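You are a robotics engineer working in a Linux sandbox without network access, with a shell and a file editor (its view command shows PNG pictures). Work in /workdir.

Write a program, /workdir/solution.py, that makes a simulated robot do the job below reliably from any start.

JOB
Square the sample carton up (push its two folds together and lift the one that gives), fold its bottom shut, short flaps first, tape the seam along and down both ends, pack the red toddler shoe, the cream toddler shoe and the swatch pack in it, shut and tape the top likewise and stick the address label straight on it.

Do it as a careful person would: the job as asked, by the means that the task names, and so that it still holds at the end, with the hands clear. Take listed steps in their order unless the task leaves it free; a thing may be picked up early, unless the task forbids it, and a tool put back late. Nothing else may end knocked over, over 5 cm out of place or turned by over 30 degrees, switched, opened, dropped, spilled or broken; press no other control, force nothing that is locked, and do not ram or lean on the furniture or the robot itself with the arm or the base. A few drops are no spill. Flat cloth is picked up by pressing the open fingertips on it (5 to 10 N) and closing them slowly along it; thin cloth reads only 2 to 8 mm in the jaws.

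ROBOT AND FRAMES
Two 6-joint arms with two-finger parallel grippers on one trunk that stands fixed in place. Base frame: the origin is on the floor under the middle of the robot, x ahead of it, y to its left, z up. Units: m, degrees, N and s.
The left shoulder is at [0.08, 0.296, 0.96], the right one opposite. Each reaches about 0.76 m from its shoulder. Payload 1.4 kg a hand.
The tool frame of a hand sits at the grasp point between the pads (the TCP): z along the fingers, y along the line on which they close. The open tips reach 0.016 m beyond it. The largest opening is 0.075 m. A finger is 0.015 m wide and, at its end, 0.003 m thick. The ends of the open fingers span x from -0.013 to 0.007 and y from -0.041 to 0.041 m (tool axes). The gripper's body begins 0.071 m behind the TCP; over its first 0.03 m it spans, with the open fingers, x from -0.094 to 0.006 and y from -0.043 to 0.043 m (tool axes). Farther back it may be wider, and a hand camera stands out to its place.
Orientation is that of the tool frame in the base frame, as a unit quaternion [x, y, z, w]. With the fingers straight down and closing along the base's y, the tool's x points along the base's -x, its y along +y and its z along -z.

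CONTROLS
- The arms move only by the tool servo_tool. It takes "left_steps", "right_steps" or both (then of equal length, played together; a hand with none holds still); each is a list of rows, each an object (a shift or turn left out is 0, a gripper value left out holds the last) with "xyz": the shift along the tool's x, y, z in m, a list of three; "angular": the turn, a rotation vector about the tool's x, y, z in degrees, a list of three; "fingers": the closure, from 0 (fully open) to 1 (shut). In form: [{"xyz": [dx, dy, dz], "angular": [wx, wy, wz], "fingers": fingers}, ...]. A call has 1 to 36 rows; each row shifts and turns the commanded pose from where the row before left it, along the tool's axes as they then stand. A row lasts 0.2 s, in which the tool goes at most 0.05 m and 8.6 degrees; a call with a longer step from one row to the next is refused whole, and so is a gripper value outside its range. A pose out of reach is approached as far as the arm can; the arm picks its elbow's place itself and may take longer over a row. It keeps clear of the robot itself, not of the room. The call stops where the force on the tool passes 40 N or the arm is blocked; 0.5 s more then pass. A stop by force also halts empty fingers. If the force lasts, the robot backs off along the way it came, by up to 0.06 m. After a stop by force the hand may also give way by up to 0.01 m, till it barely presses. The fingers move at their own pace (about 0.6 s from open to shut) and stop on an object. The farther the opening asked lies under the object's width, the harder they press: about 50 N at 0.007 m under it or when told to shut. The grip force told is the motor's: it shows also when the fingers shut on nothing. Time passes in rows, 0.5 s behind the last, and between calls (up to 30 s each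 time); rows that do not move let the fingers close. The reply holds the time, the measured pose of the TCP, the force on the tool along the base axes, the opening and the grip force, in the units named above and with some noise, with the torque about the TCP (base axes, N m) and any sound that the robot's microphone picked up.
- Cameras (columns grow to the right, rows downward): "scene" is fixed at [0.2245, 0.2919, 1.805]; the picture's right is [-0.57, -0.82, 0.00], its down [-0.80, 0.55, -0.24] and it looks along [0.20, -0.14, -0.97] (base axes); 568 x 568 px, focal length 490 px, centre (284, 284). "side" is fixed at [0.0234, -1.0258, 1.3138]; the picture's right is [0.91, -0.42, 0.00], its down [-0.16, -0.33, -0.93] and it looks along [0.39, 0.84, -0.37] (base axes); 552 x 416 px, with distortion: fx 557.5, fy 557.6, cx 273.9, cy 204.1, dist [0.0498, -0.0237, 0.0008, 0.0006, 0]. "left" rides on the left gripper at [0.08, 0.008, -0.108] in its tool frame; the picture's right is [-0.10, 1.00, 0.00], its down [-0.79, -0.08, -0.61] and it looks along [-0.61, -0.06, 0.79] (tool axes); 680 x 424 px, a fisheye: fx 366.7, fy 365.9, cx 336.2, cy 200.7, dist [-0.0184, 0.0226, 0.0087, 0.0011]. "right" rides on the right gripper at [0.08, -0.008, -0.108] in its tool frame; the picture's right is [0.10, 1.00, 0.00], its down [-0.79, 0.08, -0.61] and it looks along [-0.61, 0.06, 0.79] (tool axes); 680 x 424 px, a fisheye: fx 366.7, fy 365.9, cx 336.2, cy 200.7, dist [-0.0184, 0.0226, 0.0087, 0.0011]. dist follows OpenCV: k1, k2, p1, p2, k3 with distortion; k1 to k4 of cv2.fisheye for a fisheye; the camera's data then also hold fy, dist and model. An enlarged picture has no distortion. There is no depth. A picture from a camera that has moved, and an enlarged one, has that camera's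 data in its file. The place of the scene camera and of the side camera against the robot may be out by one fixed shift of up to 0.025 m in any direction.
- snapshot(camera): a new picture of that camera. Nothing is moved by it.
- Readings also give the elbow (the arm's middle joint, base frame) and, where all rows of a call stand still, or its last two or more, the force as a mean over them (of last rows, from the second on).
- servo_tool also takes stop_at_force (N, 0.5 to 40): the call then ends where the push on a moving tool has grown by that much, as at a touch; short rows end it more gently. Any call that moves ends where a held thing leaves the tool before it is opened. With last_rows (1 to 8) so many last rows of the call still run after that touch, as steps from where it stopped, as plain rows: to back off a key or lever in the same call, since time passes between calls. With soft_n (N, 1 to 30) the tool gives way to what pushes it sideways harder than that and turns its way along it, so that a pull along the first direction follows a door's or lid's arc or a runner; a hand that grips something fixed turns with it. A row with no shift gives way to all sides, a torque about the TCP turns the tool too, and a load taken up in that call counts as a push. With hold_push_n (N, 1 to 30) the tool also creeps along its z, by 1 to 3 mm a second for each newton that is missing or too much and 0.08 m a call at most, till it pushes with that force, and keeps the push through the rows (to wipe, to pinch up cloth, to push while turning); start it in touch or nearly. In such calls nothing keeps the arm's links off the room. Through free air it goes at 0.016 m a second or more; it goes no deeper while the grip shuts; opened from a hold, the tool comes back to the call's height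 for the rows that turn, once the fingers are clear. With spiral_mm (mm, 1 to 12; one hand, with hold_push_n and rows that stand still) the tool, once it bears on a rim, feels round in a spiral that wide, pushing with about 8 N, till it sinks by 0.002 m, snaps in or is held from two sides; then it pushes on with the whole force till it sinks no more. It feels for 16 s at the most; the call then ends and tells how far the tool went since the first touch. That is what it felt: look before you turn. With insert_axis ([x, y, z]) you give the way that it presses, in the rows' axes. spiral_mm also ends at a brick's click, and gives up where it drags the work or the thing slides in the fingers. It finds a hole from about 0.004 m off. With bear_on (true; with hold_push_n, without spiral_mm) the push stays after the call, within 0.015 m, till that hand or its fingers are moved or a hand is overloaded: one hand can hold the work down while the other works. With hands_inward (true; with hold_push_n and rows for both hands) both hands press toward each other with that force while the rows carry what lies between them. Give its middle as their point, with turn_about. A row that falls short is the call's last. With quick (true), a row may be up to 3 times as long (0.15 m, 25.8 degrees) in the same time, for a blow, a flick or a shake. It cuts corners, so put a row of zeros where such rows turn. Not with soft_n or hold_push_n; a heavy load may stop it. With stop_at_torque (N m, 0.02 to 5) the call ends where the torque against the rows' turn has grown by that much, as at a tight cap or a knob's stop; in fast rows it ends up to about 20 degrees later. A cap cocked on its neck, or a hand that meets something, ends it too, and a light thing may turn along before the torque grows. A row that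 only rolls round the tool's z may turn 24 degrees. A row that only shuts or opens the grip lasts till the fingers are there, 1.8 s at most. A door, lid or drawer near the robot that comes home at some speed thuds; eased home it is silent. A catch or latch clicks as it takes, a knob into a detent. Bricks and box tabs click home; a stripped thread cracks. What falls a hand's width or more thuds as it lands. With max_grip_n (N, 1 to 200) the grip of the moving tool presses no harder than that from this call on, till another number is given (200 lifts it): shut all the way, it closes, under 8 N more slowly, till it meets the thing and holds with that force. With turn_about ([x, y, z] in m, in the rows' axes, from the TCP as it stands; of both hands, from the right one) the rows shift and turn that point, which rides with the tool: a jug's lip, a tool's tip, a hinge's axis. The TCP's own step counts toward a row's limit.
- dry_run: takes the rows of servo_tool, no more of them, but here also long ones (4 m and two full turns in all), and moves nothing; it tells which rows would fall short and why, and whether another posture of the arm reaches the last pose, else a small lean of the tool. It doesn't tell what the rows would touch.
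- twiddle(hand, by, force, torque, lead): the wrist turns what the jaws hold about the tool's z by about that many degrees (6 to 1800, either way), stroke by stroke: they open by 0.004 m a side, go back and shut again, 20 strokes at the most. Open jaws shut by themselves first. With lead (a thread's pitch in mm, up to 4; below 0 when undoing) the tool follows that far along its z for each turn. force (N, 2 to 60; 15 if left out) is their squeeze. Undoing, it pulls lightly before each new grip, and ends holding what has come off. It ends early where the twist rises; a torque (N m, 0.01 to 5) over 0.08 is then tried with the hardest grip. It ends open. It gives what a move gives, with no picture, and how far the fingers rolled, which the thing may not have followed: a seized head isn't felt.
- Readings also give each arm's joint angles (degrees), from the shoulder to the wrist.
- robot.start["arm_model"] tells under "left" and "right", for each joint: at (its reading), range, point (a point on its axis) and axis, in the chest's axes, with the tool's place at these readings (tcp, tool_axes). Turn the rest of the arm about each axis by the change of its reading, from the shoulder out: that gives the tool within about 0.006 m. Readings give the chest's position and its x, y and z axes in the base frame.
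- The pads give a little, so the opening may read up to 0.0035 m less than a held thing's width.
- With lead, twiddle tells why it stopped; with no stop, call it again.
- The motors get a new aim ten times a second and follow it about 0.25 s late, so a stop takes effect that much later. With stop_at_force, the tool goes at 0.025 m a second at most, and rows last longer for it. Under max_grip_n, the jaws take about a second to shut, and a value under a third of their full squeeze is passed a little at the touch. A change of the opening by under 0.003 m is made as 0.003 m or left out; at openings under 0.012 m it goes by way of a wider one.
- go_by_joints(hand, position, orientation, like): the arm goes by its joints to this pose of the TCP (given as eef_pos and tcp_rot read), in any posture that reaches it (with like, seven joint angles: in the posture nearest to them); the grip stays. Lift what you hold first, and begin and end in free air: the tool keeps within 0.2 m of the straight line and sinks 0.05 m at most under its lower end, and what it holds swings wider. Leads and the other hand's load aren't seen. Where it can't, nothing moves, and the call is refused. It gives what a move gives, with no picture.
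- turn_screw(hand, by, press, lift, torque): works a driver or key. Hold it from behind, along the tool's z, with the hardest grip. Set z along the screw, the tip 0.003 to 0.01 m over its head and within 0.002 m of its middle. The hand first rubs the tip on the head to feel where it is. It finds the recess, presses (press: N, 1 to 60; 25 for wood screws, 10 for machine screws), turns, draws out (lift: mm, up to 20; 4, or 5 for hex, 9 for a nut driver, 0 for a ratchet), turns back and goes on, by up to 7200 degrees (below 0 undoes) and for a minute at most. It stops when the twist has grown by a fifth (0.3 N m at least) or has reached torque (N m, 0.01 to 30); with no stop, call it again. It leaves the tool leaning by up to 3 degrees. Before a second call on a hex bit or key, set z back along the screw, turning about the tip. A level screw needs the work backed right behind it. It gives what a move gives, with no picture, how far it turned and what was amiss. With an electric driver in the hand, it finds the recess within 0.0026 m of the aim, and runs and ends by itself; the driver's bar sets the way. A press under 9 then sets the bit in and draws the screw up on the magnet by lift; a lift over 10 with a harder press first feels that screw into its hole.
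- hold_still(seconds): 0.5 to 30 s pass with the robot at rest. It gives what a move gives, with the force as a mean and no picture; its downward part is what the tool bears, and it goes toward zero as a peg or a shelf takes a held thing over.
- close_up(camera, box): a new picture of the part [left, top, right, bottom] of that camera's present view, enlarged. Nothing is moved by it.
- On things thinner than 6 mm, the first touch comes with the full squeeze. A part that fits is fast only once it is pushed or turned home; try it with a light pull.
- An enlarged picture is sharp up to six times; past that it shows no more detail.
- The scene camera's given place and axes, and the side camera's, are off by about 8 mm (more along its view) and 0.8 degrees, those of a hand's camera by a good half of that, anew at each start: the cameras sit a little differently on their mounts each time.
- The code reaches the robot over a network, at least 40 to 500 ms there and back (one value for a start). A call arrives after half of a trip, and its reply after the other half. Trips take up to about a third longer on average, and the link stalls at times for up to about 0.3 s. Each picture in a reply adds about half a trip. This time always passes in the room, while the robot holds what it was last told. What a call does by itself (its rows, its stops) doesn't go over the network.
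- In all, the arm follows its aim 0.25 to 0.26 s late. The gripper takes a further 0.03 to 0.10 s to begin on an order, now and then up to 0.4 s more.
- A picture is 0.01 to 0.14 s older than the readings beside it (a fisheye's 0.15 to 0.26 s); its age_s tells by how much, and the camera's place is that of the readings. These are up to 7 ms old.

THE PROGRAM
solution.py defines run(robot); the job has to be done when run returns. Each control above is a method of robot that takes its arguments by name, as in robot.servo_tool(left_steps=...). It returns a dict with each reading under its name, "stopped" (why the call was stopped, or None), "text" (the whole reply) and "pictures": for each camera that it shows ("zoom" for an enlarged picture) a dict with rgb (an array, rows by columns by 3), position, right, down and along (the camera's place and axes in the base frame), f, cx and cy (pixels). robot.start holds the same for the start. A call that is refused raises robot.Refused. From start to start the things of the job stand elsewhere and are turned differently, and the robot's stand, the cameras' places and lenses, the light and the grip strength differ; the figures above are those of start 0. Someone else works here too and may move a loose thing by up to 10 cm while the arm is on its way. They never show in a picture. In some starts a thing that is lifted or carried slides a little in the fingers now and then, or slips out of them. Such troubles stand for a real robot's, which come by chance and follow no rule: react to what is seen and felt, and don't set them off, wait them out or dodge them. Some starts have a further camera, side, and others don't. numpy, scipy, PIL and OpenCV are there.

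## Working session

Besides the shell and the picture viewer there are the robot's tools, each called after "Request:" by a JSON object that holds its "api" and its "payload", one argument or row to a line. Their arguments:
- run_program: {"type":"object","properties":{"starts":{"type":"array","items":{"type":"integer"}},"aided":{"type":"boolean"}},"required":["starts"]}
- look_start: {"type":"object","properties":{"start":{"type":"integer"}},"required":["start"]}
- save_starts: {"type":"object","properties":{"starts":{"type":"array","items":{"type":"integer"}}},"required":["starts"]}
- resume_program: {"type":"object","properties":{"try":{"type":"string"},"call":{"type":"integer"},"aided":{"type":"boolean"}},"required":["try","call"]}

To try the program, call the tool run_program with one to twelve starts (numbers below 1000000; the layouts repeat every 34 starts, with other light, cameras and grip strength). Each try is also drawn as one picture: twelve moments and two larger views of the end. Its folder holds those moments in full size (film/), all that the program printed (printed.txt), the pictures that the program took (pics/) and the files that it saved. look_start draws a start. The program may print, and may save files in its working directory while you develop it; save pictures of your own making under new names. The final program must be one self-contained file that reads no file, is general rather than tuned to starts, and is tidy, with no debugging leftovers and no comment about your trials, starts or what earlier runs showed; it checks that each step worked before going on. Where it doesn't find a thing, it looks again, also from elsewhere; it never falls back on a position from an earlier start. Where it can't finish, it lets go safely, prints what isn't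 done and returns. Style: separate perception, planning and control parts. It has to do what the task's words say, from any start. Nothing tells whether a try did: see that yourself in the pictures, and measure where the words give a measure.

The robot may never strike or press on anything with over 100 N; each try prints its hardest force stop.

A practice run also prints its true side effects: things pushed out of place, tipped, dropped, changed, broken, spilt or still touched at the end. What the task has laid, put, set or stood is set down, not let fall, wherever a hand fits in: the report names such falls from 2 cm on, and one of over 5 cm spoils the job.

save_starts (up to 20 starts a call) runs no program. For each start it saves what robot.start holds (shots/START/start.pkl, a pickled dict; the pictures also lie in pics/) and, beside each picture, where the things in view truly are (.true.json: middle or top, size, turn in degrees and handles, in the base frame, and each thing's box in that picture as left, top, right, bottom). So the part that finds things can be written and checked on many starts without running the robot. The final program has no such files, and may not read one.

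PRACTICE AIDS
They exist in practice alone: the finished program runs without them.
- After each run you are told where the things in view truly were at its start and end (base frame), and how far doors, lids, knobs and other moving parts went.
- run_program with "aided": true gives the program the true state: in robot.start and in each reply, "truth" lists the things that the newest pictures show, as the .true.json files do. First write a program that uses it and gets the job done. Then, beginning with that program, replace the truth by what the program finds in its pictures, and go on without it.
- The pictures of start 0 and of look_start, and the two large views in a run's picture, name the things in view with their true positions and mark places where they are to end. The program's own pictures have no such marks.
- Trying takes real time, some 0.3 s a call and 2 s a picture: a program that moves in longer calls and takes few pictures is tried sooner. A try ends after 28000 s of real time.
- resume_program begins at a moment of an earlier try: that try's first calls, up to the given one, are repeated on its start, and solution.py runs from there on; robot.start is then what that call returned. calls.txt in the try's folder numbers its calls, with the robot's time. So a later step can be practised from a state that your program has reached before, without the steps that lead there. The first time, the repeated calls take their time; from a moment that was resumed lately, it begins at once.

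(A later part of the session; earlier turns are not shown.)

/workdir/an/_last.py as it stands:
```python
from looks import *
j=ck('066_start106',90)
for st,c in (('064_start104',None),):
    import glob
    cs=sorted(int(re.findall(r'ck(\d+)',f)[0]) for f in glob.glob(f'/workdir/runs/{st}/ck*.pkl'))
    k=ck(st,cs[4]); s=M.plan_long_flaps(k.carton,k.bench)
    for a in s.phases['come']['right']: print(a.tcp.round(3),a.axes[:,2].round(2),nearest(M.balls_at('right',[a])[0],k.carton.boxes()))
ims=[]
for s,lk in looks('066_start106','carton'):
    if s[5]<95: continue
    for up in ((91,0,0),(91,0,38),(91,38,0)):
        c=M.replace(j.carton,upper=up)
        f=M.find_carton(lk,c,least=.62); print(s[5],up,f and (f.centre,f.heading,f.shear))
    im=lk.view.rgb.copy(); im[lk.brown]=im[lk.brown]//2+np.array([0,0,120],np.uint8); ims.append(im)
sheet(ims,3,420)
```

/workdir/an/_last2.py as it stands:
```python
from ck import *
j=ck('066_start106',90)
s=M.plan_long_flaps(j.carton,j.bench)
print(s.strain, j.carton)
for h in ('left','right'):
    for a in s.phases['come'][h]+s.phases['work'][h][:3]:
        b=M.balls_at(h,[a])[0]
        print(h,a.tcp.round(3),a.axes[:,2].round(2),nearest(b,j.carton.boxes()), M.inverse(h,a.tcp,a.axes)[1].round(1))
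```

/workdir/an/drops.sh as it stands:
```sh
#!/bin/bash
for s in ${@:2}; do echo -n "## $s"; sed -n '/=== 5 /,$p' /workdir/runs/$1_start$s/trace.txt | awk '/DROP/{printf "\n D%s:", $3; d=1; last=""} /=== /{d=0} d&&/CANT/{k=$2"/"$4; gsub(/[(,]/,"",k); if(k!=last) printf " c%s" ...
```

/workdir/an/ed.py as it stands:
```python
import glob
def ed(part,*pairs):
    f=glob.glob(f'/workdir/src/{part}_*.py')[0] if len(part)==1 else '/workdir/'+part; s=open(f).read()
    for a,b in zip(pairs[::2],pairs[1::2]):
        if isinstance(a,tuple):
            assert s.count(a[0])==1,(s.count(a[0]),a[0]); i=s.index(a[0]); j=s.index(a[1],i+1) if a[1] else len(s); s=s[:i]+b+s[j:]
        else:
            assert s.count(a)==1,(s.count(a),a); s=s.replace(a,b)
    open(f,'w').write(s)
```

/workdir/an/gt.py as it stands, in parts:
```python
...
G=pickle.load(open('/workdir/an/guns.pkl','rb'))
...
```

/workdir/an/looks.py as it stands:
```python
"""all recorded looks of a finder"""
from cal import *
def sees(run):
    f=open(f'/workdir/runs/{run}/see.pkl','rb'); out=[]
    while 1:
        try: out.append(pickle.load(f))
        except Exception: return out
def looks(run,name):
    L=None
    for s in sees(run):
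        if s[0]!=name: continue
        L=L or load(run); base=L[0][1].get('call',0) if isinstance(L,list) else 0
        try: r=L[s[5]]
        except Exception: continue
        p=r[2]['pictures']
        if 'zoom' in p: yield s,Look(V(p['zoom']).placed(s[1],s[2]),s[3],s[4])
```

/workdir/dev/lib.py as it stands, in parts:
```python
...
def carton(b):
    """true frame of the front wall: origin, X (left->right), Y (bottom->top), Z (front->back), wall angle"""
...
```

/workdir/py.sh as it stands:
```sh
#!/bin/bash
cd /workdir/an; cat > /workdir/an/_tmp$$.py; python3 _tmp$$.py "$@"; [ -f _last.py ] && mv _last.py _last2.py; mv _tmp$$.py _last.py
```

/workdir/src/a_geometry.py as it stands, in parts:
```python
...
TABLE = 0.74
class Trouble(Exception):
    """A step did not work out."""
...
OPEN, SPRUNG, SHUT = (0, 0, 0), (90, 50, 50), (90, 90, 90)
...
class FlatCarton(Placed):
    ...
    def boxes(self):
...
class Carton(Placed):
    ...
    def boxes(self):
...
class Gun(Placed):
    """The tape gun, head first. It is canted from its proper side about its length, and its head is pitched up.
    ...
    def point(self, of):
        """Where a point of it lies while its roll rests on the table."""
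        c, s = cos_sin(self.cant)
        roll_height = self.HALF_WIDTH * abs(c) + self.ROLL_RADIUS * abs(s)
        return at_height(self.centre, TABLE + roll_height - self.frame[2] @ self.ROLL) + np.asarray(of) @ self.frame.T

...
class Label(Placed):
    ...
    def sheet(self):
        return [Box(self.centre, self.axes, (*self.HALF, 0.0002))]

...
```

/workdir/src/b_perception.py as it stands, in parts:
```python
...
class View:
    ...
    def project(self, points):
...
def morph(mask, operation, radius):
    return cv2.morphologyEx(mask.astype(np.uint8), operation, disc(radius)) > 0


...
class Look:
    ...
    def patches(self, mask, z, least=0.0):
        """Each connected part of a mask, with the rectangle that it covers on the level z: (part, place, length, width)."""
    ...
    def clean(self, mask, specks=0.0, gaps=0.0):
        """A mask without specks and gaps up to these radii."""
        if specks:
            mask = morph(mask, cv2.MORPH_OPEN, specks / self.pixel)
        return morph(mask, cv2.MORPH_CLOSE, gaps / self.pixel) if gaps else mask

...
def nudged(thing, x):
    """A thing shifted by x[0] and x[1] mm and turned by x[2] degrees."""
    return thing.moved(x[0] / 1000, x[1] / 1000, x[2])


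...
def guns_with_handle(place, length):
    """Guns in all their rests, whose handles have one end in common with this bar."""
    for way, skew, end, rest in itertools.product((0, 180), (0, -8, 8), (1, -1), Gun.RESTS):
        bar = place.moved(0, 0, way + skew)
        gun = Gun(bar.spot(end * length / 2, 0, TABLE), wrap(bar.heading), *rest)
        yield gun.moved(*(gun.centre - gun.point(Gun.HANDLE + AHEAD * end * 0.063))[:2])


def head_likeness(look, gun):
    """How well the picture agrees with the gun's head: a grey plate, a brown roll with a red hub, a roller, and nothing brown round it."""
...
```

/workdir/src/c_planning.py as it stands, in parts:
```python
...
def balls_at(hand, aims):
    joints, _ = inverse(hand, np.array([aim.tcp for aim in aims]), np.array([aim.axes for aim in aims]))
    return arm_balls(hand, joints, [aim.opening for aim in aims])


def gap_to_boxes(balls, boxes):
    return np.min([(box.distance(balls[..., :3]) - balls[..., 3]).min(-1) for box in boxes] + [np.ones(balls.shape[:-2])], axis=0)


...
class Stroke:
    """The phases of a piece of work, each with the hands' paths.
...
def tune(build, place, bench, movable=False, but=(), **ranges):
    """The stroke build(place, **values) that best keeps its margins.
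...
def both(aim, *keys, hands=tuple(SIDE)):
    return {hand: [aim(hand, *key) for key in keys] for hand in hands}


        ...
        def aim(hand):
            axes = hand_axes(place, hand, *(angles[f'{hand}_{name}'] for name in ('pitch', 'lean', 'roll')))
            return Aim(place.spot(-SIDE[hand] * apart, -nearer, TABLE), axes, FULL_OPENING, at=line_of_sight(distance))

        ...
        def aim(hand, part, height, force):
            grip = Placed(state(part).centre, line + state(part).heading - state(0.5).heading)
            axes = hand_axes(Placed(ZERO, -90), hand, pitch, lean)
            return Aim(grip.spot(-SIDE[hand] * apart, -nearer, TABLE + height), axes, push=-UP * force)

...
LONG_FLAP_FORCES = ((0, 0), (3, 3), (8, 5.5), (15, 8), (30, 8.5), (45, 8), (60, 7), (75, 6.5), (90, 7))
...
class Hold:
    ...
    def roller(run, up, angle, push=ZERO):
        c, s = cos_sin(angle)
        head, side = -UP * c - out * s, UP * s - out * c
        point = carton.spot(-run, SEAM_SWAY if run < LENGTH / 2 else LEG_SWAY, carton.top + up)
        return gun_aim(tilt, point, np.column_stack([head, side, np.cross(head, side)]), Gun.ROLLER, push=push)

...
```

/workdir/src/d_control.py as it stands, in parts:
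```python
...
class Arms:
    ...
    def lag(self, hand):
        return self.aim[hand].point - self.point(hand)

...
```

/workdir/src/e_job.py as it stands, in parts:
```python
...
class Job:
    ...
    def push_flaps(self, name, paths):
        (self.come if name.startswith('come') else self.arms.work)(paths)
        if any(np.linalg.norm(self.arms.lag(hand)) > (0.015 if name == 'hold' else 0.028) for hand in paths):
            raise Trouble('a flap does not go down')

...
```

View /workdir/pics/a.png

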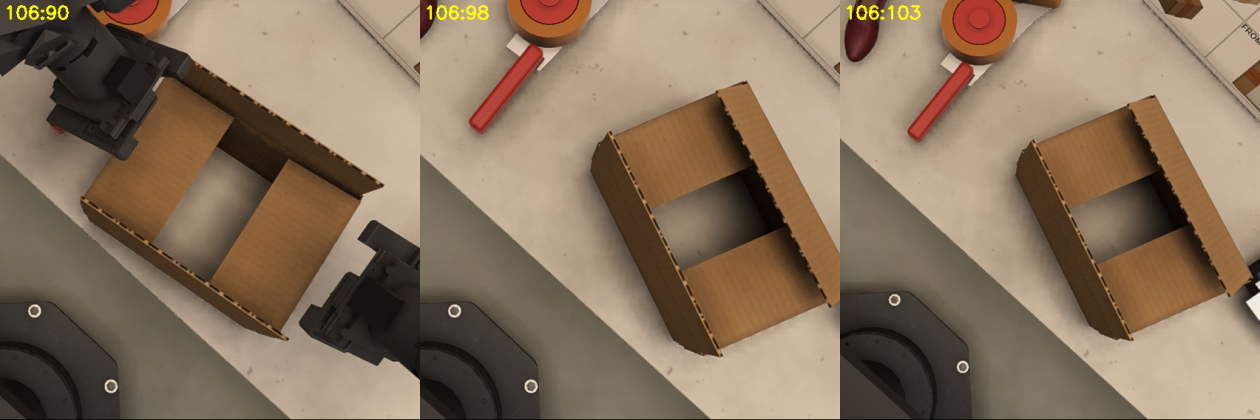

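```bash
cd /workdir && ./py.sh <<'E'
from ed import ed
ed('c',"""        phases = {'come': both(aim, (0, 0, 0.03, 0.1), (0, 0, 0.025, 0.062)),
                  'work': both(aim, *LONG_FLAP_FORCES),""","""        phases = {'come': both(aim, (0, 0, 0.03, 0.1), (0, 0, 0.029, 0.062)),
                  'work': both(aim, *LONG_FLAP_FORCES),""",
"""        return Stroke(phases, result=replace(carton, upper=SPRUNG))

    return tune(build, carton, bench, movable, along=(0, 0, 0.012, 2)""","""        gaps = gap_to_boxes(balls_at('right', phases['come']['right']), carton.boxes()) - 0.002
        return Stroke(phases, gaps=gaps, result=replace(carton, upper=SPRUNG))

    return tune(build, carton, bench, movable, along=(0, 0, 0.012, 2)""")
ed('e',"""        if any(np.linalg.norm(self.arms.lag(hand)) > (0.015 if name == 'hold' else 0.028) for hand in paths):
            raise Trouble('a flap does not go down')
""","""        if any(np.linalg.norm(self.arms.lag(hand)) > (0.015 if name in ('come', 'hold') else 0.028) for hand in paths):
            raise Trouble('a flap does not go down')

    def hope_for_flaps(self, short, near, far):
        \"\"\"After a mishap, either long flap may or may not have been folded.\"\"\"
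        outcomes = itertools.product(*({old, new} for old, new in zip(self.carton.upper[1:], (near, far))))
        self.hoped = [replace(self.carton, upper=(short, *long)) for long in outcomes]
""","""        for phase in work:
            self.push_flaps(*phase)
        self.hoped = [stroke.result]
""","""        self.hope_for_flaps(*stroke.result.upper)
        for phase in work:
            self.push_flaps(*phase)
""","""        phases = stroke.phases
        for name in ('come', 'hold', 'work', 'leave'):""","""        phases = stroke.phases
        self.hope_for_flaps(*SPRUNG)
        for name in ('come', 'hold', 'work', 'leave'):""")
E
for d in runs/06[2456]_*; do grep -B1 -E "push_flaps.(fold|straddle).(WORK|HOLD)" $d/trace.txt | grep -E "come.push" | python3 -c "
import sys,re,math
for l in sys.stdin:
    for m in re.findall(r' [lr]\[(-?\d+) (-?\d+) (-?\d+)\]',l):
        if math.hypot(*map(int,m))>8: print('$d'[5:],l[:90].rstrip())
"; done; an/drops.sh 066 104 108 110; sed -n '/^GUN_GRIP/,/^def tape_phases/p' src/c_planning.py; sed -n '/^class Gun/,/^class Shoe/p' src/a_geometry.py | tail -32
```

```text
062_start102  79  208s settle.come.push_flaps   r[-7 1 -4] c[414 -63 876] h-76 t-89 w88 b:48,46,0,1 t:0
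066_start106  94  251s settle.come.push_flaps   l[1 1 -1] r[-3 -2 -15] c[472 -29 876] h-84 t-89 w90 b:9
## 104
 D1.11: 586,125,6* 586,125,6 s0.00 g21@158 502,122,7
 Dput: cNone/176 cNone/174 cNone/176 cNone/175 c180/176 461,207,-3 cNone/175 s1.00 g7@296 !the fingers missed the gun. c180/176 460,221,-15 cNone/176 s1.07 g26@337 c180/176 510,122,6 cNone/176 s0.84 g51@398 c180/176 514,121,6 cNone/176 s1.86 g45@457 !GivenUp(Missed('the fingers mi
## 108
 D0.68: 422,160,5
## 110
 D0.38: 531,306,-48 532,306,-48 s0.00 g21@122 396,232,10
GUN_GRIP = np.array([-0.056, Gun.HANDLE[1], -0.002])
GUN_BALLS = [(*Gun.ROLL, 0.06), (*Gun.ROLLER + (0, 0, 0.016), 0.014), (*Gun.ROLLER - (0, 0, 0.016), 0.014),
             (0.105, -0.025, 0, 0.032), (-0.14, Gun.HANDLE[1], 0, 0.02), (-0.1, Gun.HANDLE[1], 0, 0.02)]
SEAM_SWAY, LEG_SWAY = 0.002, -0.005


def gun_aim(tilt, point, axes, of=ZERO, borne=1.0, **more):
    hold = Hold.at(GUN_GRIP, tilt)
    return hold.aim(point, axes, of, **hold.bearing(Gun, borne), **more)


def gun_phases(gun, tilt):
    def aim(up, borne=0.0, opening=0.055):
        return gun_aim(tilt, gun.point(ZERO) + UP * up, gun.axes, borne=borne, opening=opening)

    return {'reach': {'left': [aim(0.1), aim(0.05)]}, 'grasp': {'left': [aim(0)]}, 'lift': {'left': [aim(0.014, 1, 0), aim(0.07, 1, 0)]}}


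def plan_carry_gun(carton, bench, home, rolled, movable):
    """The gun is taken by its handle, rolled by so much and set down as near to its home as the arm allows."""
    gun = bench.things['gun']
    deeper = replace(bench, depth=max(bench.depth, bench.beyond_edge(edge_points(gun.handle())).max() + 0.03))

    def build(carton, flip, grip, short, tilt, lean, goal_x, goal_y, goal_turn):
        after = replace(home.moved(goal_x, goal_y, goal_turn), cant=gun.cant + rolled, pitch=0 if rolled else gun.pitch)
        hold = Hold.at((grip, Gun.HANDLE[1], 0) + turn(AHEAD, lean - gun.cant) @ UP * short, tilt, lean - gun.cant, flip)

        def aim(gun, up, borne=0.0, opening=0.0, back=0.0):
            held = hold.aim(gun.point(hold.grip) + UP * up, gun.frame, hold.grip, opening=opening, **hold.bearing(Gun, borne))
            return held.shifted(-held.axes[:, 2] * back)

        phases = {'reach': [aim(gun, 0.03, 0, 0.06, 0.09), aim(gun, 0.006, 0, 0.06, 0.05)],
                  'grasp': [aim(gun, 0, 0, 0.06)],
                  'lift': [aim(gun, 0.016, 1, back=3 * short), aim(gun, 0.07, 1, back=3 * short)],
                  'over': [aim(after, 0.07, 1)],
                  'lay': [aim(after, 0.01, 1), aim(after, 0)],
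                  'go': [aim(after, 0, 0, 0.06), aim(after, 0.004, 0, 0.06, 0.05), aim(after, 0.03, 0, 0.06, 0.09)]}
        lowest, outline = balls_at('left', phases['grasp'] + phases['go'][:1]), edge_points(after.boxes(), 2)
        gaps = [*(lowest[..., 2].min(-1) - TABLE + 0.012), gap_to_boxes(lowest[0], gun.boxes()[1:]) + 0.006,
                min(box.distance(outline).min() for box in bench.boxes('gun') + carton.boxes()), bench.beyond_edge(after.centre) - 0.08]
        return Stroke({name: {'left': path} for name, path in phases.items()}, carton.boxes(), 0, load=hold.balls(GUN_BALLS),
                      gaps=gaps, result=after)

    return cheapest(tune(partial(build, flip=flip), carton, deeper, movable, ['gun'], grip=(-0.095, -0.066, -0.056),
                         short=(0, 0, 0.022 if gun.pitch else 0.01), tilt=(-50, 20, 60), lean=(-70, 0, 70, 3),
                         goal_x=(-0.15, 0, 0.1), goal_y=(-0.1, 0, 0.15), goal_turn=(-150, 0, 150, 2)) for flip in (0, 180))


def plan_fetch_gun(carton, bench, home, movable=False):
    """A fallen gun is brought home. If the arm has room, it is rolled so far that it topples onto the next rest toward its proper side."""
    gun = bench.things['gun']
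    plain = plan_carry_gun(carton, bench, home, 0, movable)
    if not gun.cant:
        return plain
    rolling = plan_carry_gun(carton, bench, home, {90: -62, 180: 86, 270: 62}[gun.cant], movable)
    return rolling if rolling.sound or plain.result.is_like(gun) else plain


def tape_phases(carton, tilt, top_angle, leg_angle, lean, along):
    WEIGHT, WEIGHT_AT = 5.4, np.array([0.02, 0, 0])

    @property
    def frame(self):
        return self.axes @ turn(LEFTWARD, -self.pitch) @ turn(AHEAD, self.cant)

    def point(self, of):
        """Where a point of it lies while its roll rests on the table."""
        c, s = cos_sin(self.cant)
        roll_height = self.HALF_WIDTH * abs(c) + self.ROLL_RADIUS * abs(s)
        return at_height(self.centre, TABLE + roll_height - self.frame[2] @ self.ROLL) + np.asarray(of) @ self.frame.T

    def part(self, middle, half):
        return [Box(self.point(middle), self.frame, half)]

    def wheel(self, middle, radius, half_width):
        centre, frame = self.point(middle), self.frame
        return [Box(centre, frame @ yaw(angle), (radius, 0.41 * radius, half_width)) for angle in (0, 45, 90, 135)]

    def handle(self):
        return self.part(self.HANDLE, (0.0615, 0.0095, 0.014))

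    def boxes(self):
        head = self.part((0.117, -0.0315, 0), (0.037, 0.0315, self.HALF_WIDTH))
        return self.handle() + self.wheel(self.ROLL, self.ROLL_RADIUS, self.HALF_WIDTH) + head

    def is_like(self, other):
        return (self.cant == other.cant and np.linalg.norm((self.centre - other.centre)[:2]) < 0.028
                and abs(wrap(self.heading - other.heading)) < 15)


class Shoe(Placed):
```

```bash
cd /workdir && for s in 108 110; do echo "## $s"; sed -n '/=== 6 /,$p' runs/066_start$s/trace.txt | grep -E "PUT|CANT|SEE gun|grip left 0.000|GRASP|!!|PLAN" | sed -E 's/ c\[.*//; s/ b:.*//; s/ +/ /g' | cut -c1-190 | head -24; done; echo "## 104";  sed -n '/DROP share put/,$p' runs/066_start104/trace.txt | grep -E "SEE gun \[|grip left 0.000|GRASP|!!|PLAN" | sed -E 's/ c\[.*//; s/ b:.*//; s/ +/ /g' | cut -c1-190 | head -24
```

```text
## 108
 SEE gun [422 160] 5.7 err [-7 4] 0.7 
 PUT 0.0 [424 130 740] 4.414083633507648 -86
140 418s fetch_gun.GRASP l[1 -2 -1]
141 grip left 0.000 -> 0.0218 ('red tape gun', True, 'in tool', '[-70 15 16]', 'at', '[428 156 773]', 5.0, 5)
 CANT 270 true False
 SEE gun [376 158] -3.1 err [-4 4] 0.9 
 PUT 0.1 [409 142 740] 8.253065816871885 208
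152 463s fetch_gun.GRASP l[0 0 1]
153 grip left 0.000 -> 0.0445 ('red tape gun', True, 'in tool', '[-68 2 9]', 'at', '[381 158 790]', -4.0, 91)
!! FAILED 6 drop Missed('the fingers missed the gun')
## 110
 SEE gun [396 232] 10.3 err [4 -1] 0.3 
 PUT 0.0 [430 229 740] 9.020240522831372 -86
136 373s fetch_gun.GRASP l[3 -2 2]
137 grip left 0.000 -> 0.0218 ('red tape gun', True, 'in tool', '[-62 16 12]', 'at', '[394 228 774]', 10.0, 7)
 CANT 270 true False
 SEE gun [384 252] 7.4 err [5 0] -0.6 
 PUT 0.0 [407 229 740] 8.885518149288387 208
149 417s fetch_gun.GRASP l[1 0 0]
150 grip left 0.000 -> 0.0448 ('red tape gun', True, 'in tool', '[-61 4 7]', 'at', '[379 254 789]', 6.0, 90)
!! FAILED 6 drop Missed('the fingers missed the gun')
## 104
 SEE gun [461 207] -3.0 err [11 -6] -0.0 
 PLAN strain 1.00
295 668s fetch_gun.GRASP l[-1 -3 -4]
296 grip left 0.000 -> 0.0070 ('red tape gun', True, 'in tool', '[-38 -13 44]', 'at', '[465 232 775]', -9.0, 162)
!! Trying again: the fingers missed the gun.
 SEE gun [460 221] -15.9 err [-4 -11] -1.9 
 PLAN strain 1.07
336 735s fetch_gun.GRASP l[-2 0 -2]
337 grip left 0.000 -> 0.0262 ('red shoe', True, 'in tool', '[-33 38 27]', 'at', '[447 286 765]', -9.0, 9)
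 SEE gun [510 122] 6.3 err [7 -9] -1.7 
 PLAN strain 0.84
397 907s fetch_gun.GRASP l[-1 -1 -2]
398 grip left 0.000 -> 0.0512 ('red shoe', True, 'in tool', '[15 22 46]', 'at', '[465 180 762]', 12.0, 0)
!! Trying again: the fingers missed the gun.
 SEE gun [514 121] 6.6 err [10 -9] -2.4 
 PLAN strain 1.86
456 1045s fetch_gun.GRASP l[-1 0 -3]
457 grip left 0.000 -> 0.0451 ('red tape gun', True, 'in tool', '[-33 -15 41]', 'at', '[506 126 768]', 11.0, 174)
!! FAILED 6 drop GivenUp(Missed('the fingers missed the gun'))
```

```bash
cd /workdir && sed -n '/^def find_gun/,/^def find_red_shoe/p' src/b_perception.py | head -75; ./py.sh <<'E'
from looks import *
ims=[]
for run,lo,hi in (('066_start104',340,397),('066_start104',270,296),('066_start108',142,152)):
    got=[(s,lk) for s,lk in looks(run,'gun') if lo<s[5]<hi]
    f=[M.Gun(**s[7][1]) for s,lk in got if s[7]][0]
    s,lk=got[0]; print(run,[(s[5],bool(s[7])) for s,_ in got])
    im=lk.view.rgb.copy()
    for x in np.arange(-0.14,0.0,0.02):
        for z in (-0.029,):
            p=lk.view.project(f.point((x,-0.0175,z))); cv2.circle(im,tuple(int(v) for v in p),1,(0,255,0) if abs(x+.06)>.001 else (0,0,255),-1)
    c=lk.view.project(f.point((0,0,0))); r=int(0.17/lk.pixel)
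    ims.append(cv2.getRectSubPix(im,(2*r,2*r),tuple(map(float,c))))
sheet(ims,3,(450,450))
E
```

```text
def find_gun(look):
    """The handle is a bar of a brighter red than the shoe's; the head beside it tells which way round and which way up the gun lies."""
    scarlet = look.clean(look.reddish & (look.bright * np.exp(look.red) > 0.52), 0.002)
    red = look.clean(look.reddish & morph(scarlet, cv2.MORPH_DILATE, 0.003 / look.pixel), 0.002)
    for part, place, length, width in look.patches(red, TABLE + 0.035, 0.001):
        if 0.075 < length < 0.155 and width < 0.055 and in_reach(place, 0.9):
            gun = max(guns_with_handle(place, length), key=partial(head_likeness, look))
            x, agreement = look.fit(part, lambda x: nudged(gun, x).handle(), 3, reach=0.006)
            gun = nudged(gun, x) if agreement > 0.6 else gun
            if head_likeness(look, gun) > 0.6 and (agreement > 0.6 or gun.cant == 180):
                return gun
    return None


def guns_with_handle(place, length):
    """Guns in all their rests, whose handles have one end in common with this bar."""
    for way, skew, end, rest in itertools.product((0, 180), (0, -8, 8), (1, -1), Gun.RESTS):
        bar = place.moved(0, 0, way + skew)
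        gun = Gun(bar.spot(end * length / 2, 0, TABLE), wrap(bar.heading), *rest)
        yield gun.moved(*(gun.centre - gun.point(Gun.HANDLE + AHEAD * end * 0.063))[:2])


def head_likeness(look, gun):
    """How well the picture agrees with the gun's head: a grey plate, a brown roll with a red hub, a roller, and nothing brown round it."""
    plain, facing = ~look.brown & ~look.reddish, np.sign(gun.frame[:, 2] @ (look.view.origin - gun.point(gun.ROLL)))
    plate = (gun.part((0.005, -0.005, -0.028), (0.05, 0.027, 0.001)) + gun.part((0.075, -0.025, -0.028), (0.03, 0.016, 0.001)), plain)
    parts = [(gun.wheel(gun.ROLL, 0.07, 0.042), plain), (gun.wheel(gun.ROLL, 0.05, 0.024), look.brown),
             (gun.wheel(gun.ROLL + UP * 0.025 * facing, 0.035, 0.001), look.reddish),
             (gun.wheel(gun.ROLLER, Gun.ROLLER_RADIUS, 0.025), look.brown | look.dark)]
    parts.insert(1 if facing > 0 else 4, plate)
    free, shares, weights = ~look.hidden, [0], [1]
    for boxes, colour in parts[::-1]:
        shown = look.view.silhouette(boxes) & free
        free = free & ~shown
        if shown.any():
            shares.append(colour[shown].mean())
            weights.append(min(math.sqrt(shown.sum()) * look.pixel * 1000, 40) * (0.5 if colour is plain else 1))
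    return np.average(shares, weights=weights) * (sum(weights) > 75)


def heel_share(look, shoe, mask):
    return look.at(mask, [shoe.spot(-back, aside, TABLE + 0.03) for back in np.linspace(0.01, 0.055, 10) for aside in (-0.008, 0, 0.008)]).mean()


def as_shoe(look, mask, insole=None):
    """The part of a mask that has the size of a shoe and covers the insole, which shows at the heel's end.

    The heel stands higher than the toe, so in a slanting view the shoe seems longer and turned.
    """
    for part, place, length, width in look.patches(mask, TABLE + 0.02, 0.0035):
        slant = (place.centre - look.view.origin) / (look.view.origin[2] - TABLE)
        along, across, _ = np.abs(slant @ place.axes)
        if (0.125 - 0.015 * along < length < 0.157 + 0.045 * along and 0.041 < width < 0.062 + 0.015 * across and in_reach(place)
                and (insole is None or part[insole].mean() > 0.8)):
            points = look.view.on_level(np.argwhere(part)[:, ::-1], TABLE + 0.02)[:, :2]
            shoe = Shoe(place.centre, heading_of(np.linalg.eigh(np.cov(points.T))[1][:, 1]))
            shoe = replace(shoe, centre=shoe.centre + shoe.across * ((points.mean(0) - shoe.centre[:2]) @ shoe.across[:2]))
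            shoe = max((shoe, shoe.moved(0, 0, 180)), key=lambda shoe: heel_share(look, shoe, ~look.reddish if insole is None else insole))
            return shoe.moved(0, 0, 15 * slant @ shoe.across - 2)
    return None


def find_red_shoe(look):
ERR IndexError list index out of range <module>:5 <module>:5 f=[M.Gun(**s[7][1]) for s,lk in got if s[7]][0]
```

View /workdir/pics/a.png

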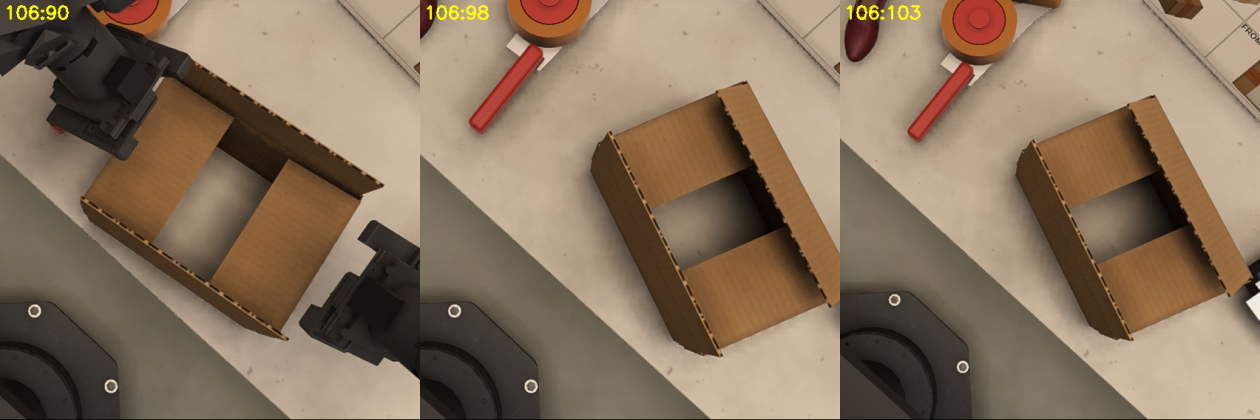

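```bash
cd /workdir && ./py.sh <<'E'
from looks import *
ims=[]
for run,lo,hi in (('066_start104',340,397),('066_start104',200,296),('066_start108',142,152)):
    got=[(s,lk) for s,lk in looks(run,'gun') if lo<s[5]<hi]
    print(run,[(s[5],bool(s[7])) for s,_ in got], [s[5] for s in sees(run) if s[0]=='gun' and s[7] and lo<s[5]<hi])
    f=[M.Gun(**s[7][1]) for s in sees(run) if s[0]=='gun' and s[7] and lo<s[5]<hi][-1]
    s,lk=min(got[-12:],key=lambda g:np.linalg.norm(g[1].view.project(f.point((0,0,0)))-np.array(g[1].red.shape[::-1])/2))
    im=lk.view.rgb.copy()
    for x in np.arange(-0.14,0.0,0.02):
        p=lk.view.project(f.point((x,-0.0175,-.029))); cv2.circle(im,tuple(int(v) for v in p),1,(0,255,0) if abs(x+.06)>.001 else (0,0,255),-1)
    c=lk.view.project(f.point((0,0,0))); r=int(0.17/lk.pixel)
    ims.append(cv2.getRectSubPix(im,(2*r,2*r),tuple(map(float,c))))
sheet(ims,3,(450,450))
E
```

```text
066_start104 [(345, False), (347, False), (348, False), (349, False), (350, False), (351, False), (352, False), (353, False), (354, False), (355, False), (357, False), (358, False), (359, False), (360, False), (361, False), (362, False), (363, False), (364, False), (365, False), (368, False)] [367]
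066_start104 [(201, False), (202, False), (203, False), (205, False), (206, False), (207, False), (208, False), (209, False), (210, False), (211, False), (212, False), (213, False), (241, False), (243, False), (244, False), (245, False), (246, False), (247, False), (248, False), (249, False), (250, False), (251, False), (253, False), (254, False), (255, False), (256, False), (257, False), (258, False), (259, False), (260, False), (261, False), (286, False)] [236, 285]
066_start108 [(149, True)] [149]
```

View /workdir/pics/a.png

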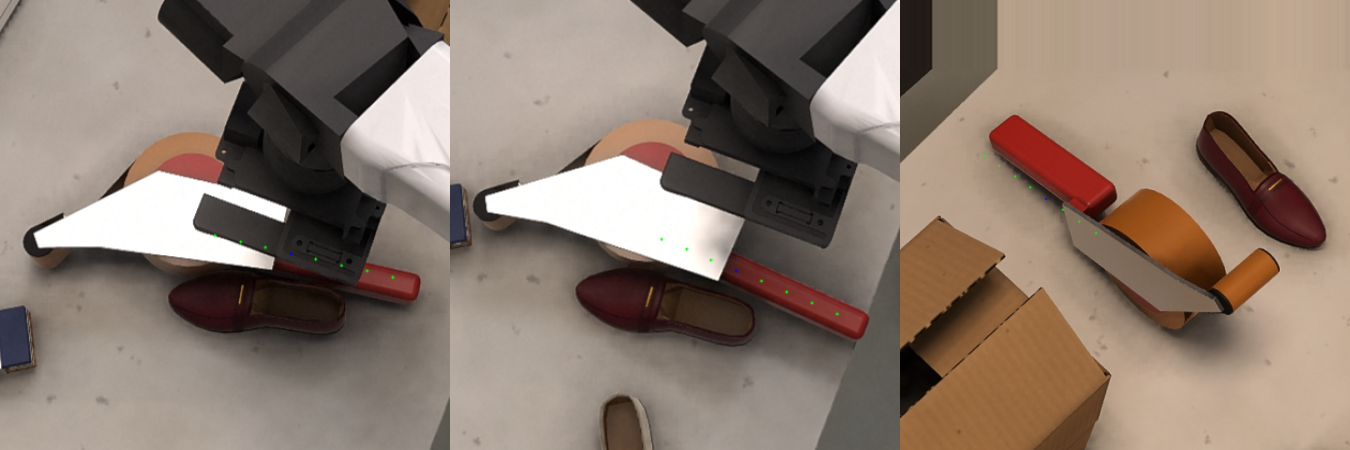

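```bash
cd /workdir && ./py.sh <<'E'
from looks import *
ims=[]
for s,look in looks('066_start104','gun'):
    if s[5] not in (345,241,201): continue
    scarlet = look.clean(look.reddish & (look.bright * np.exp(look.red) > 0.52), 0.002)
    red = look.clean(look.reddish & M.morph(scarlet, cv2.MORPH_DILATE, 0.003 / look.pixel), 0.002)
    for part, place, length, width in look.patches(red, TABLE + 0.035, 0.001):
        print(s[5],place.centre,round(length,3),round(width,3))
        if length>.075:
            g=max(M.guns_with_handle(place,length),key=lambda g:M.head_likeness(look,g)); print(g,M.head_likeness(look,g))
    im=look.view.rgb.copy(); im[red]=(0,255,0); ims+=[look.view.rgb,im]
sheet(ims[:4],4,(330,330))
E
```

```text
241 [0.3601 0.2092 0.775 ] 0.114 0.022
Gun(centre=array([0.4524, 0.1895, 0.74  ]), heading=-1.3817825317382812, cant=180, pitch=0) 0.623424106512103
345 [0.4047 0.1264 0.775 ] 0.114 0.023
Gun(centre=array([0.4988, 0.1184, 0.74  ]), heading=5.829216003417969, cant=180, pitch=0) 0.6288568174678755
```

```bash
cd /workdir && cat an/gt.py | head -30; ./py.sh <<'E'
from looks import *
import inspect
src=open('/workdir/src/b_perception.py').read(); src=src[src.index('def head_likeness'):src.index('def heel_share')]
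src=src.replace("            shares.append","            ID[shown]=len(shares)\n            shares.append").replace("    return np.average","    print(np.round(shares,2),np.round(weights))\n    return np.average")
ims=[]
for s,look in looks('066_start104','gun'):
    if s[5] not in (345,241): continue
    g={241:M.Gun(np.array([0.4524, 0.1895, 0.74  ]),-1.38,180),345:M.Gun(np.array([0.4988, 0.1184, 0.74  ]),5.8,180)}[s[5]]
    ID=np.zeros(look.red.shape,np.uint8); G={**M.__dict__,'ID':ID}; exec(src,G); G['head_likeness'](look,g)
    im=look.view.rgb.copy(); im[cv2.Laplacian(ID,cv2.CV_16S)>0]=(0,255,0)
    c=look.view.project(g.point((0,0,0))); r=int(0.17/look.pixel)
    ims.append(cv2.getRectSubPix(im,(2*r,2*r),tuple(map(float,c))))
sheet(ims,2,(480,480))
E
```

```text
from looks import *
G=pickle.load(open('/workdir/an/guns.pkl','rb'))
def mk(o): run,s,p,T=o; return Look(V(p).placed(s[1],s[2]),s[3],s[4])
def test(i):
    o=G[i]; t=o[3]; l=mk(o); t0=time.time(); f=find_gun(l); c=np.array(t['centre']); h=np.array(t['handles'][0]); pts=np.array([c+(c-h)*.9,c,h,h+(h-c)*.6])
    vis=l.view.shows(l.view.project(pts)).all() and l.at(l.hidden,pts).max()<.5
    return i,vis,f and (round(np.linalg.norm((f.point((-.093,-.0175,0))-h)[:2])*1000),round(wrap(f.heading-t['yaw'])),round(f.cant),round(f.pitch),round((f.point((-.093,-.0175,0))-h)[2]*1000),round(float(head_likeness(l,f)),2)),time.time()-t0
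if __name__=='__main__':
    from multiprocessing import Pool
    R=Pool(2).map(test,range(len(G))); by={}
    for i,vis,r,dt in R: o=G[i]; by.setdefault((o[0][1:3]+':'+o[0][9:],tuple(o[3]['centre']),o[3]['yaw'],o[3]['tilt'],o[3]['handles'][0][2]),[]).append((i,vis,r))
    n=0
    for k,v in by.items():
        if all(r and r[0]<13 and abs(r[1])<6 and abs(r[4])<8 and abs(abs(wrap(r[2]))-k[3])<30 or not r and not vis for i,vis,r in v): n+=1; continue
        print(*k,' '.join('%d%s%s'%(i,'' if vis else '?',str(r).replace(' ','') if r else '-') for i,vis,r in v))
    print(np.percentile([r[2][5] for r in R if r[2]],(0,5,20,50)),n,'good of',len(by),'max time %.1f'%max(r[3] for r in R))
[0.   0.98 0.52 0.61 0.49 0.75] [ 1. 20. 29. 37. 40. 20.]
[0.   0.97 0.51 0.6  0.51 0.77] [ 1. 20. 29. 35. 40. 20.]
```

View /workdir/pics/a.png

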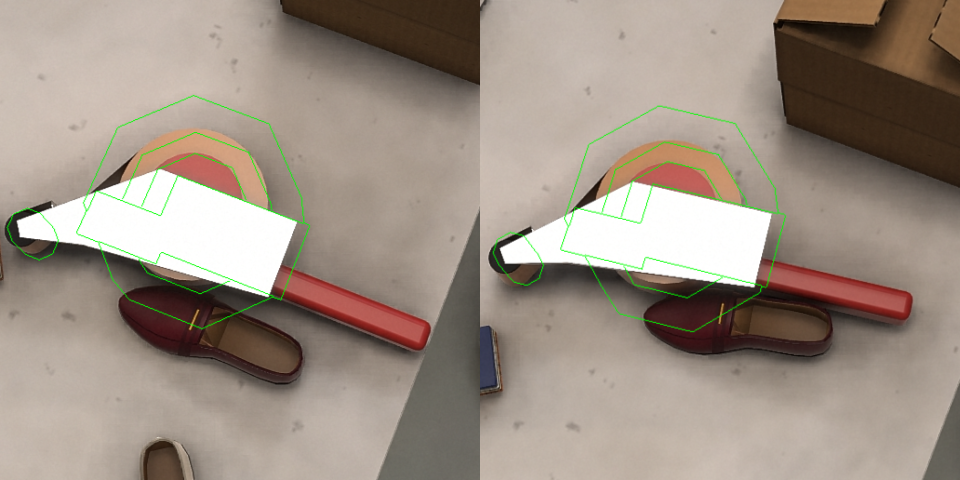

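```bash
cd /workdir && cat an/mkgun.py | head -20; ./py.sh <<'E'
from ed import ed
ed('a',"""    def boxes(self):
        head = self.part((0.117""","""    def plate(self):
        \"\"\"The side plate that joins handle, roll and roller.\"\"\"
        pieces = ((0.004, -0.006, 0.052, 0.028), (0.069, -0.02, 0.013, 0.024), (0.1, -0.034, 0.02, 0.014), (0.13, -0.047, 0.012, 0.007))
        return [box for x, y, *half in pieces for box in self.part((x, y, 0.001 - self.HALF_WIDTH), (*half, 0.001))]

    def boxes(self):
        head = self.part((0.117""")
ed('b',"""    plate = (gun.part((0.005, -0.005, -0.028), (0.05, 0.027, 0.001)) + gun.part((0.075, -0.025, -0.028), (0.03, 0.016, 0.001)), plain)
""","","parts.insert(1 if facing > 0 else 4, plate)","parts.insert(1 if facing > 0 else 4, (gun.plate(), plain))",
"""            gun = nudged(gun, x) if agreement > 0.6 else gun
            if head_likeness(look, gun) > 0.6 and (agreement > 0.6 or gun.cant == 180):
""","""            covered = gun.cant == 180
            gun = gun if covered else nudged(gun, x)
            if head_likeness(look, gun) > 0.6 and (covered or agreement > 0.6):
""")
ed('c',"""        gaps = [*(lowest[..., 2].min(-1) - TABLE + 0.012), gap_to_boxes(lowest[0], gun.boxes()[1:]) + 0.006,
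""","""        closing = balls_at('left', [aim(gun, 0, 0, opening) for opening in (0.06, 0.04, 0.025)])
        gaps = [*(lowest[..., 2].min(-1) - TABLE + 0.012), *(gap_to_boxes(closing, gun.boxes()[1:] + gun.plate()) + 0.006 * (not gun.cant)),
""","grip=(-0.095, -0.066, -0.056)","grip=(-0.105, -0.066, -0.056)")
E
cd an; python3 gt.py | cut -c1-200 | tail -25; cat fetch.py; python3 fetch.py | cut -c1-200
```

```text
"""collect gun looks (with truth) after drops -> an/guns.pkl"""
from looks import *
def one(run):
    L=load(run); c0=L[0][1].get('call',0); out=[]; seen={}
    tr=[(i,names(e[2].get('truth')).get('red tape gun')) for i,e in enumerate(L)]
    grips=[i for i,e in enumerate(L) if .005<e[2].get('left_grip_width',0)<.045 and e[2]['left_gripper_force']>20]
    for s in sees(run):
        if s[0]!='gun' or s[5]<60: continue
        i=s[5]-c0; p=L[i][2]['pictures']
        if 'zoom' not in p: continue
        lo=max([g for g in grips if g<i],default=0); hi=min([g for g in grips if g>i],default=len(L))
        c=[(abs(j-i),t) for j,t in tr if t and lo+1<j<hi and t['centre'][2]<.86]
        if not c: continue
        t=min(c,key=lambda x:x[0])[1]; v=V(p['zoom']).placed(s[1],s[2])
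        if not v.shows(v.project(np.array([t['centre'],t['handles'][0]]))).all(): continue
        key=(tuple(t['centre']),t['yaw']); k2=(key,round(p['zoom']['f']),round(p['zoom']['cx']),tuple(np.round(s[2][:,2],2)))
        if k2 in seen: continue
        seen[k2]=1; out.append((run,s,p['zoom'],t))
    return out
if __name__=='__main__':
64:106 (0.803, 0.347, 0.789) -107.0 90 0.772 32?(13,2,270,22,-2,0.65)
65:105 (0.481, 0.226, 0.784) -38.0 7 0.79 59(11,-2,0,0,-21,0.87) 60(11,-2,0,0,-21,0.86) 61(11,-2,0,0,-21,0.85) 62?(12,-1,0,0,-21,0.87) 63(10,-2,0,0,-21,0.85) 64?(12,-2,0,0,-21,0.86)
65:106 (0.741, 0.336, 0.786) -72.0 16 0.807 76(27,-5,0,0,-38,0.77) 77?(26,-4,0,0,-38,0.68)
65:107 (0.469, 0.286, 0.779) -46.0 10 0.792 83?(11,-4,0,0,-23,0.84) 84(7,-4,0,0,-23,0.79) 85(7,-3,0,0,-23,0.82) 86?(11,-3,0,0,-23,0.86) 87(7,-3,0,0,-23,0.79)
65:107 (0.504, 0.33, 0.779) -27.0 17 0.77 97?(13,1,0,0,-1,0.76)
65:108 (0.413, 0.293, 0.78) -9.0 10 0.793 114(16,-2,0,0,-24,0.87) 115(16,-2,0,0,-24,0.79) 116(17,-3,0,0,-24,0.78) 117(17,-2,0,0,-24,0.77) 118(17,-3,0,0,-24,0.77)
65:110 (0.638, 0.27, 0.769) -157.0 0 0.769 135?(15,2,0,0,0,0.76) 136?(15,1,0,0,0,0.78)
65:110 (0.578, 0.108, 0.767) -148.0 176 0.761 143?(9,1,180,0,8,0.78) 144(10,1,180,0,8,0.78) 145(10,1,180,0,8,0.78) 146(10,1,180,0,8,0.8)
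65:111 (0.492, 0.304, 0.786) -29.0 15 0.783 161(8,-1,0,0,-14,0.69)
[0.65 0.77 0.82 0.86] 98 good of 107 max time 0.2
from ck import *
import glob,re
def state(run,step):
    cs=sorted(int(re.search(r'ck(\d+)',f)[1]) for f in glob.glob(f'/workdir/runs/{run}/ck*.pkl')); j=ck(run,cs[step]); return j
def chain(j,gun,carton=None,v=False):
    c=carton or replace(j.carton,upper=SHUT); b=replace(j.bench,things=dict(j.bench.things)); home=b.things['gun']; o=[]
    for i in range(5):
        if gun.is_like(home): o.append('HOME'); break
        b.things['gun']=gun; t=time.time(); s=plan_fetch_gun(c,b,home); r=s.result
        o.append('%s c%d: %s -> %s c%d [%.0fs]'%(pl(gun),gun.cant,show(s,v),pl(r),r.cant,time.time()-t))
        if s.strain>2: o.append('FAIL'); break
        if r.is_like(gun): o.append('STAY'); break
        cant=round(r.cant/90)*90%360; gun=replace(r,cant=cant,pitch=dict(Gun.RESTS)[cant],heading=wrap(r.heading))
    return o
if __name__=='__main__':
    def f(a):
        run,step,g,c=a; j=state(run,step); c=replace(j.carton,upper=SHUT,centre=np.array([*c[:2],.8]),heading=c[2])
        return run+' home '+pl(j.bench.things['gun'])+'\n  '+'\n  '.join(chain(j,Gun(np.array([*g[:2],.78]),*g[2:]),c,True))
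    pmap(f,[('064_start106',14,(.803,.347,-107,270,22),(.513,-.072,-101)),('064_start109',14,(.779,.278,-110,270,22),(.487,-.139,-107)),
      ('064_start110',5,(.539,.078,-162,0,0),(.39,-.1,-120)),('060_start86',14,(.506,.051,10,90,7),(.48,-.11,-100)),
      ('064_start109',14,(.55,.25,-60,180,0),(.487,-.139,-107)),('064_start110',5,(.5,.2,-20,180,0),(.39,-.1,-120))])
064_start106 home (0.59 0.21 4)
  (0.80 0.35 -107) c270: 1.4 l:reach@grasp 1.4 gap2 0.7 gap4 0.7 {'grip': -0.057, 'short': 0.02, 'tilt': -8.0, 'lean': 70.0, 'goal_x': 0.01, 'goal_y': 0.032, 'goal_turn': -54.0, 'flip': 0} -> (0.60 0.
  (0.60 0.24 -50) c270: 0.1  {'grip': -0.072, 'short': 0.001, 'tilt': 23.0, 'lean': -5.0, 'goal_x': 0.013, 'goal_y': 0.012, 'goal_turn': -8.0, 'flip': 0} -> (0.60 0.22 -4) c332 [2s]
  HOME
064_start109 home (0.49 0.23 15)
  (0.78 0.28 -110) c270: 0.4  {'grip': -0.068, 'short': 0.018, 'tilt': 5.0, 'lean': 68.0, 'goal_x': -0.005, 'goal_y': 0.026, 'goal_turn': -30.0, 'flip': 0} -> (0.48 0.25 -14) c270 [2s]
  (0.48 0.25 -14) c270: 0.0  {'grip': -0.073, 'short': 0.001, 'tilt': 25.0, 'lean': -3.0, 'goal_x': 0.001, 'goal_y': 0.006, 'goal_turn': -16.0, 'flip': 0} -> (0.49 0.23 0) c332 [2s]
  (0.49 0.23 0) c0: 0.0  {'grip': -0.066, 'short': 0.0, 'tilt': 20.0, 'lean': 0.0, 'goal_x': 0.0, 'goal_y': 0.0, 'goal_turn': 0.0, 'flip': 0} -> (0.49 0.23 15) c0 [1s]
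  HOME
064_start110 home (0.41 0.23 9)
  (0.54 0.08 -162) c0: 0.1  {'grip': -0.062, 'short': 0.0, 'tilt': -15.0, 'lean': 15.0, 'goal_x': -0.028, 'goal_y': -0.012, 'goal_turn': 32.0, 'flip': 180} -> (0.38 0.22 41) c0 [1s]
  (0.38 0.22 41) c0: 0.0  {'grip': -0.066, 'short': 0.0, 'tilt': 20.0, 'lean': 0.0, 'goal_x': 0.0, 'goal_y': 0.0, 'goal_turn': 0.0, 'flip': 0} -> (0.41 0.23 9) c0 [0s]
  HOME
060_start86 home (0.52 0.13 8)
  (0.51 0.05 10) c90: 1.5 l:work@grasp 1.5 gap3 1.3 gap4 1.2 {'grip': -0.067, 'short': 0.003, 'tilt': 24.0, 'lean': -15.0, 'goal_x': 0.0, 'goal_y': 0.0, 'goal_turn': 0.0, 'flip': 0} -> (0.52 0.13 8) c
  (0.52 0.13 8) c90: 1.3 gap2 1.3 gap3 1.0 {'grip': -0.066, 'short': 0.0, 'tilt': 23.0, 'lean': 4.0, 'goal_x': 0.0, 'goal_y': 0.0, 'goal_turn': 0.0, 'flip': 0} -> (0.52 0.13 8) c28 [1s]
  HOME
064_start109 home (0.49 0.23 15)
  (0.55 0.25 -60) c180: 0.1  {'grip': -0.073, 'short': 0.002, 'tilt': 48.0, 'lean': -8.0, 'goal_x': 0.003, 'goal_y': 0.008, 'goal_turn': -11.0, 'flip': 0} -> (0.49 0.24 5) c266 [2s]
  (0.49 0.24 5) c270: 0.1  {'grip': -0.072, 'short': 0.0, 'tilt': 25.0, 'lean': -5.0, 'goal_x': 0.057, 'goal_y': 0.007, 'goal_turn': -15.0, 'flip': 0} -> (0.54 0.23 0) c332 [2s]
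  (0.54 0.23 0) c0: 0.0  {'grip': -0.066, 'short': 0.0, 'tilt': 20.0, 'lean': 0.0, 'goal_x': 0.0, 'goal_y': 0.0, 'goal_turn': 0.0, 'flip': 0} -> (0.49 0.23 15) c0 [1s]
  HOME
064_start110 home (0.41 0.23 9)
  (0.50 0.20 -20) c180: 0.5  {'grip': -0.064, 'short': 0.005, 'tilt': 36.0, 'lean': -20.0, 'goal_x': 0.044, 'goal_y': 0.027, 'goal_turn': -16.0, 'flip': 0} -> (0.45 0.26 -6) c266 [3s]
  (0.45 0.26 -6) c270: 0.1  {'grip': -0.07, 'short': 0.0, 'tilt': 16.0, 'lean': -11.0, 'goal_x': 0.007, 'goal_y': 0.046, 'goal_turn': -22.0, 'flip': 0} -> (0.41 0.28 -12) c332 [2s]
  (0.41 0.28 -12) c0: 0.0  {'grip': -0.064, 'short': 0.0, 'tilt': 16.0, 'lean': 4.0, 'goal_x': 0.0, 'goal_y': 0.0, 'goal_turn': 0.0, 'flip': 0} -> (0.41 0.23 9) c0 [1s]
  HOME
```

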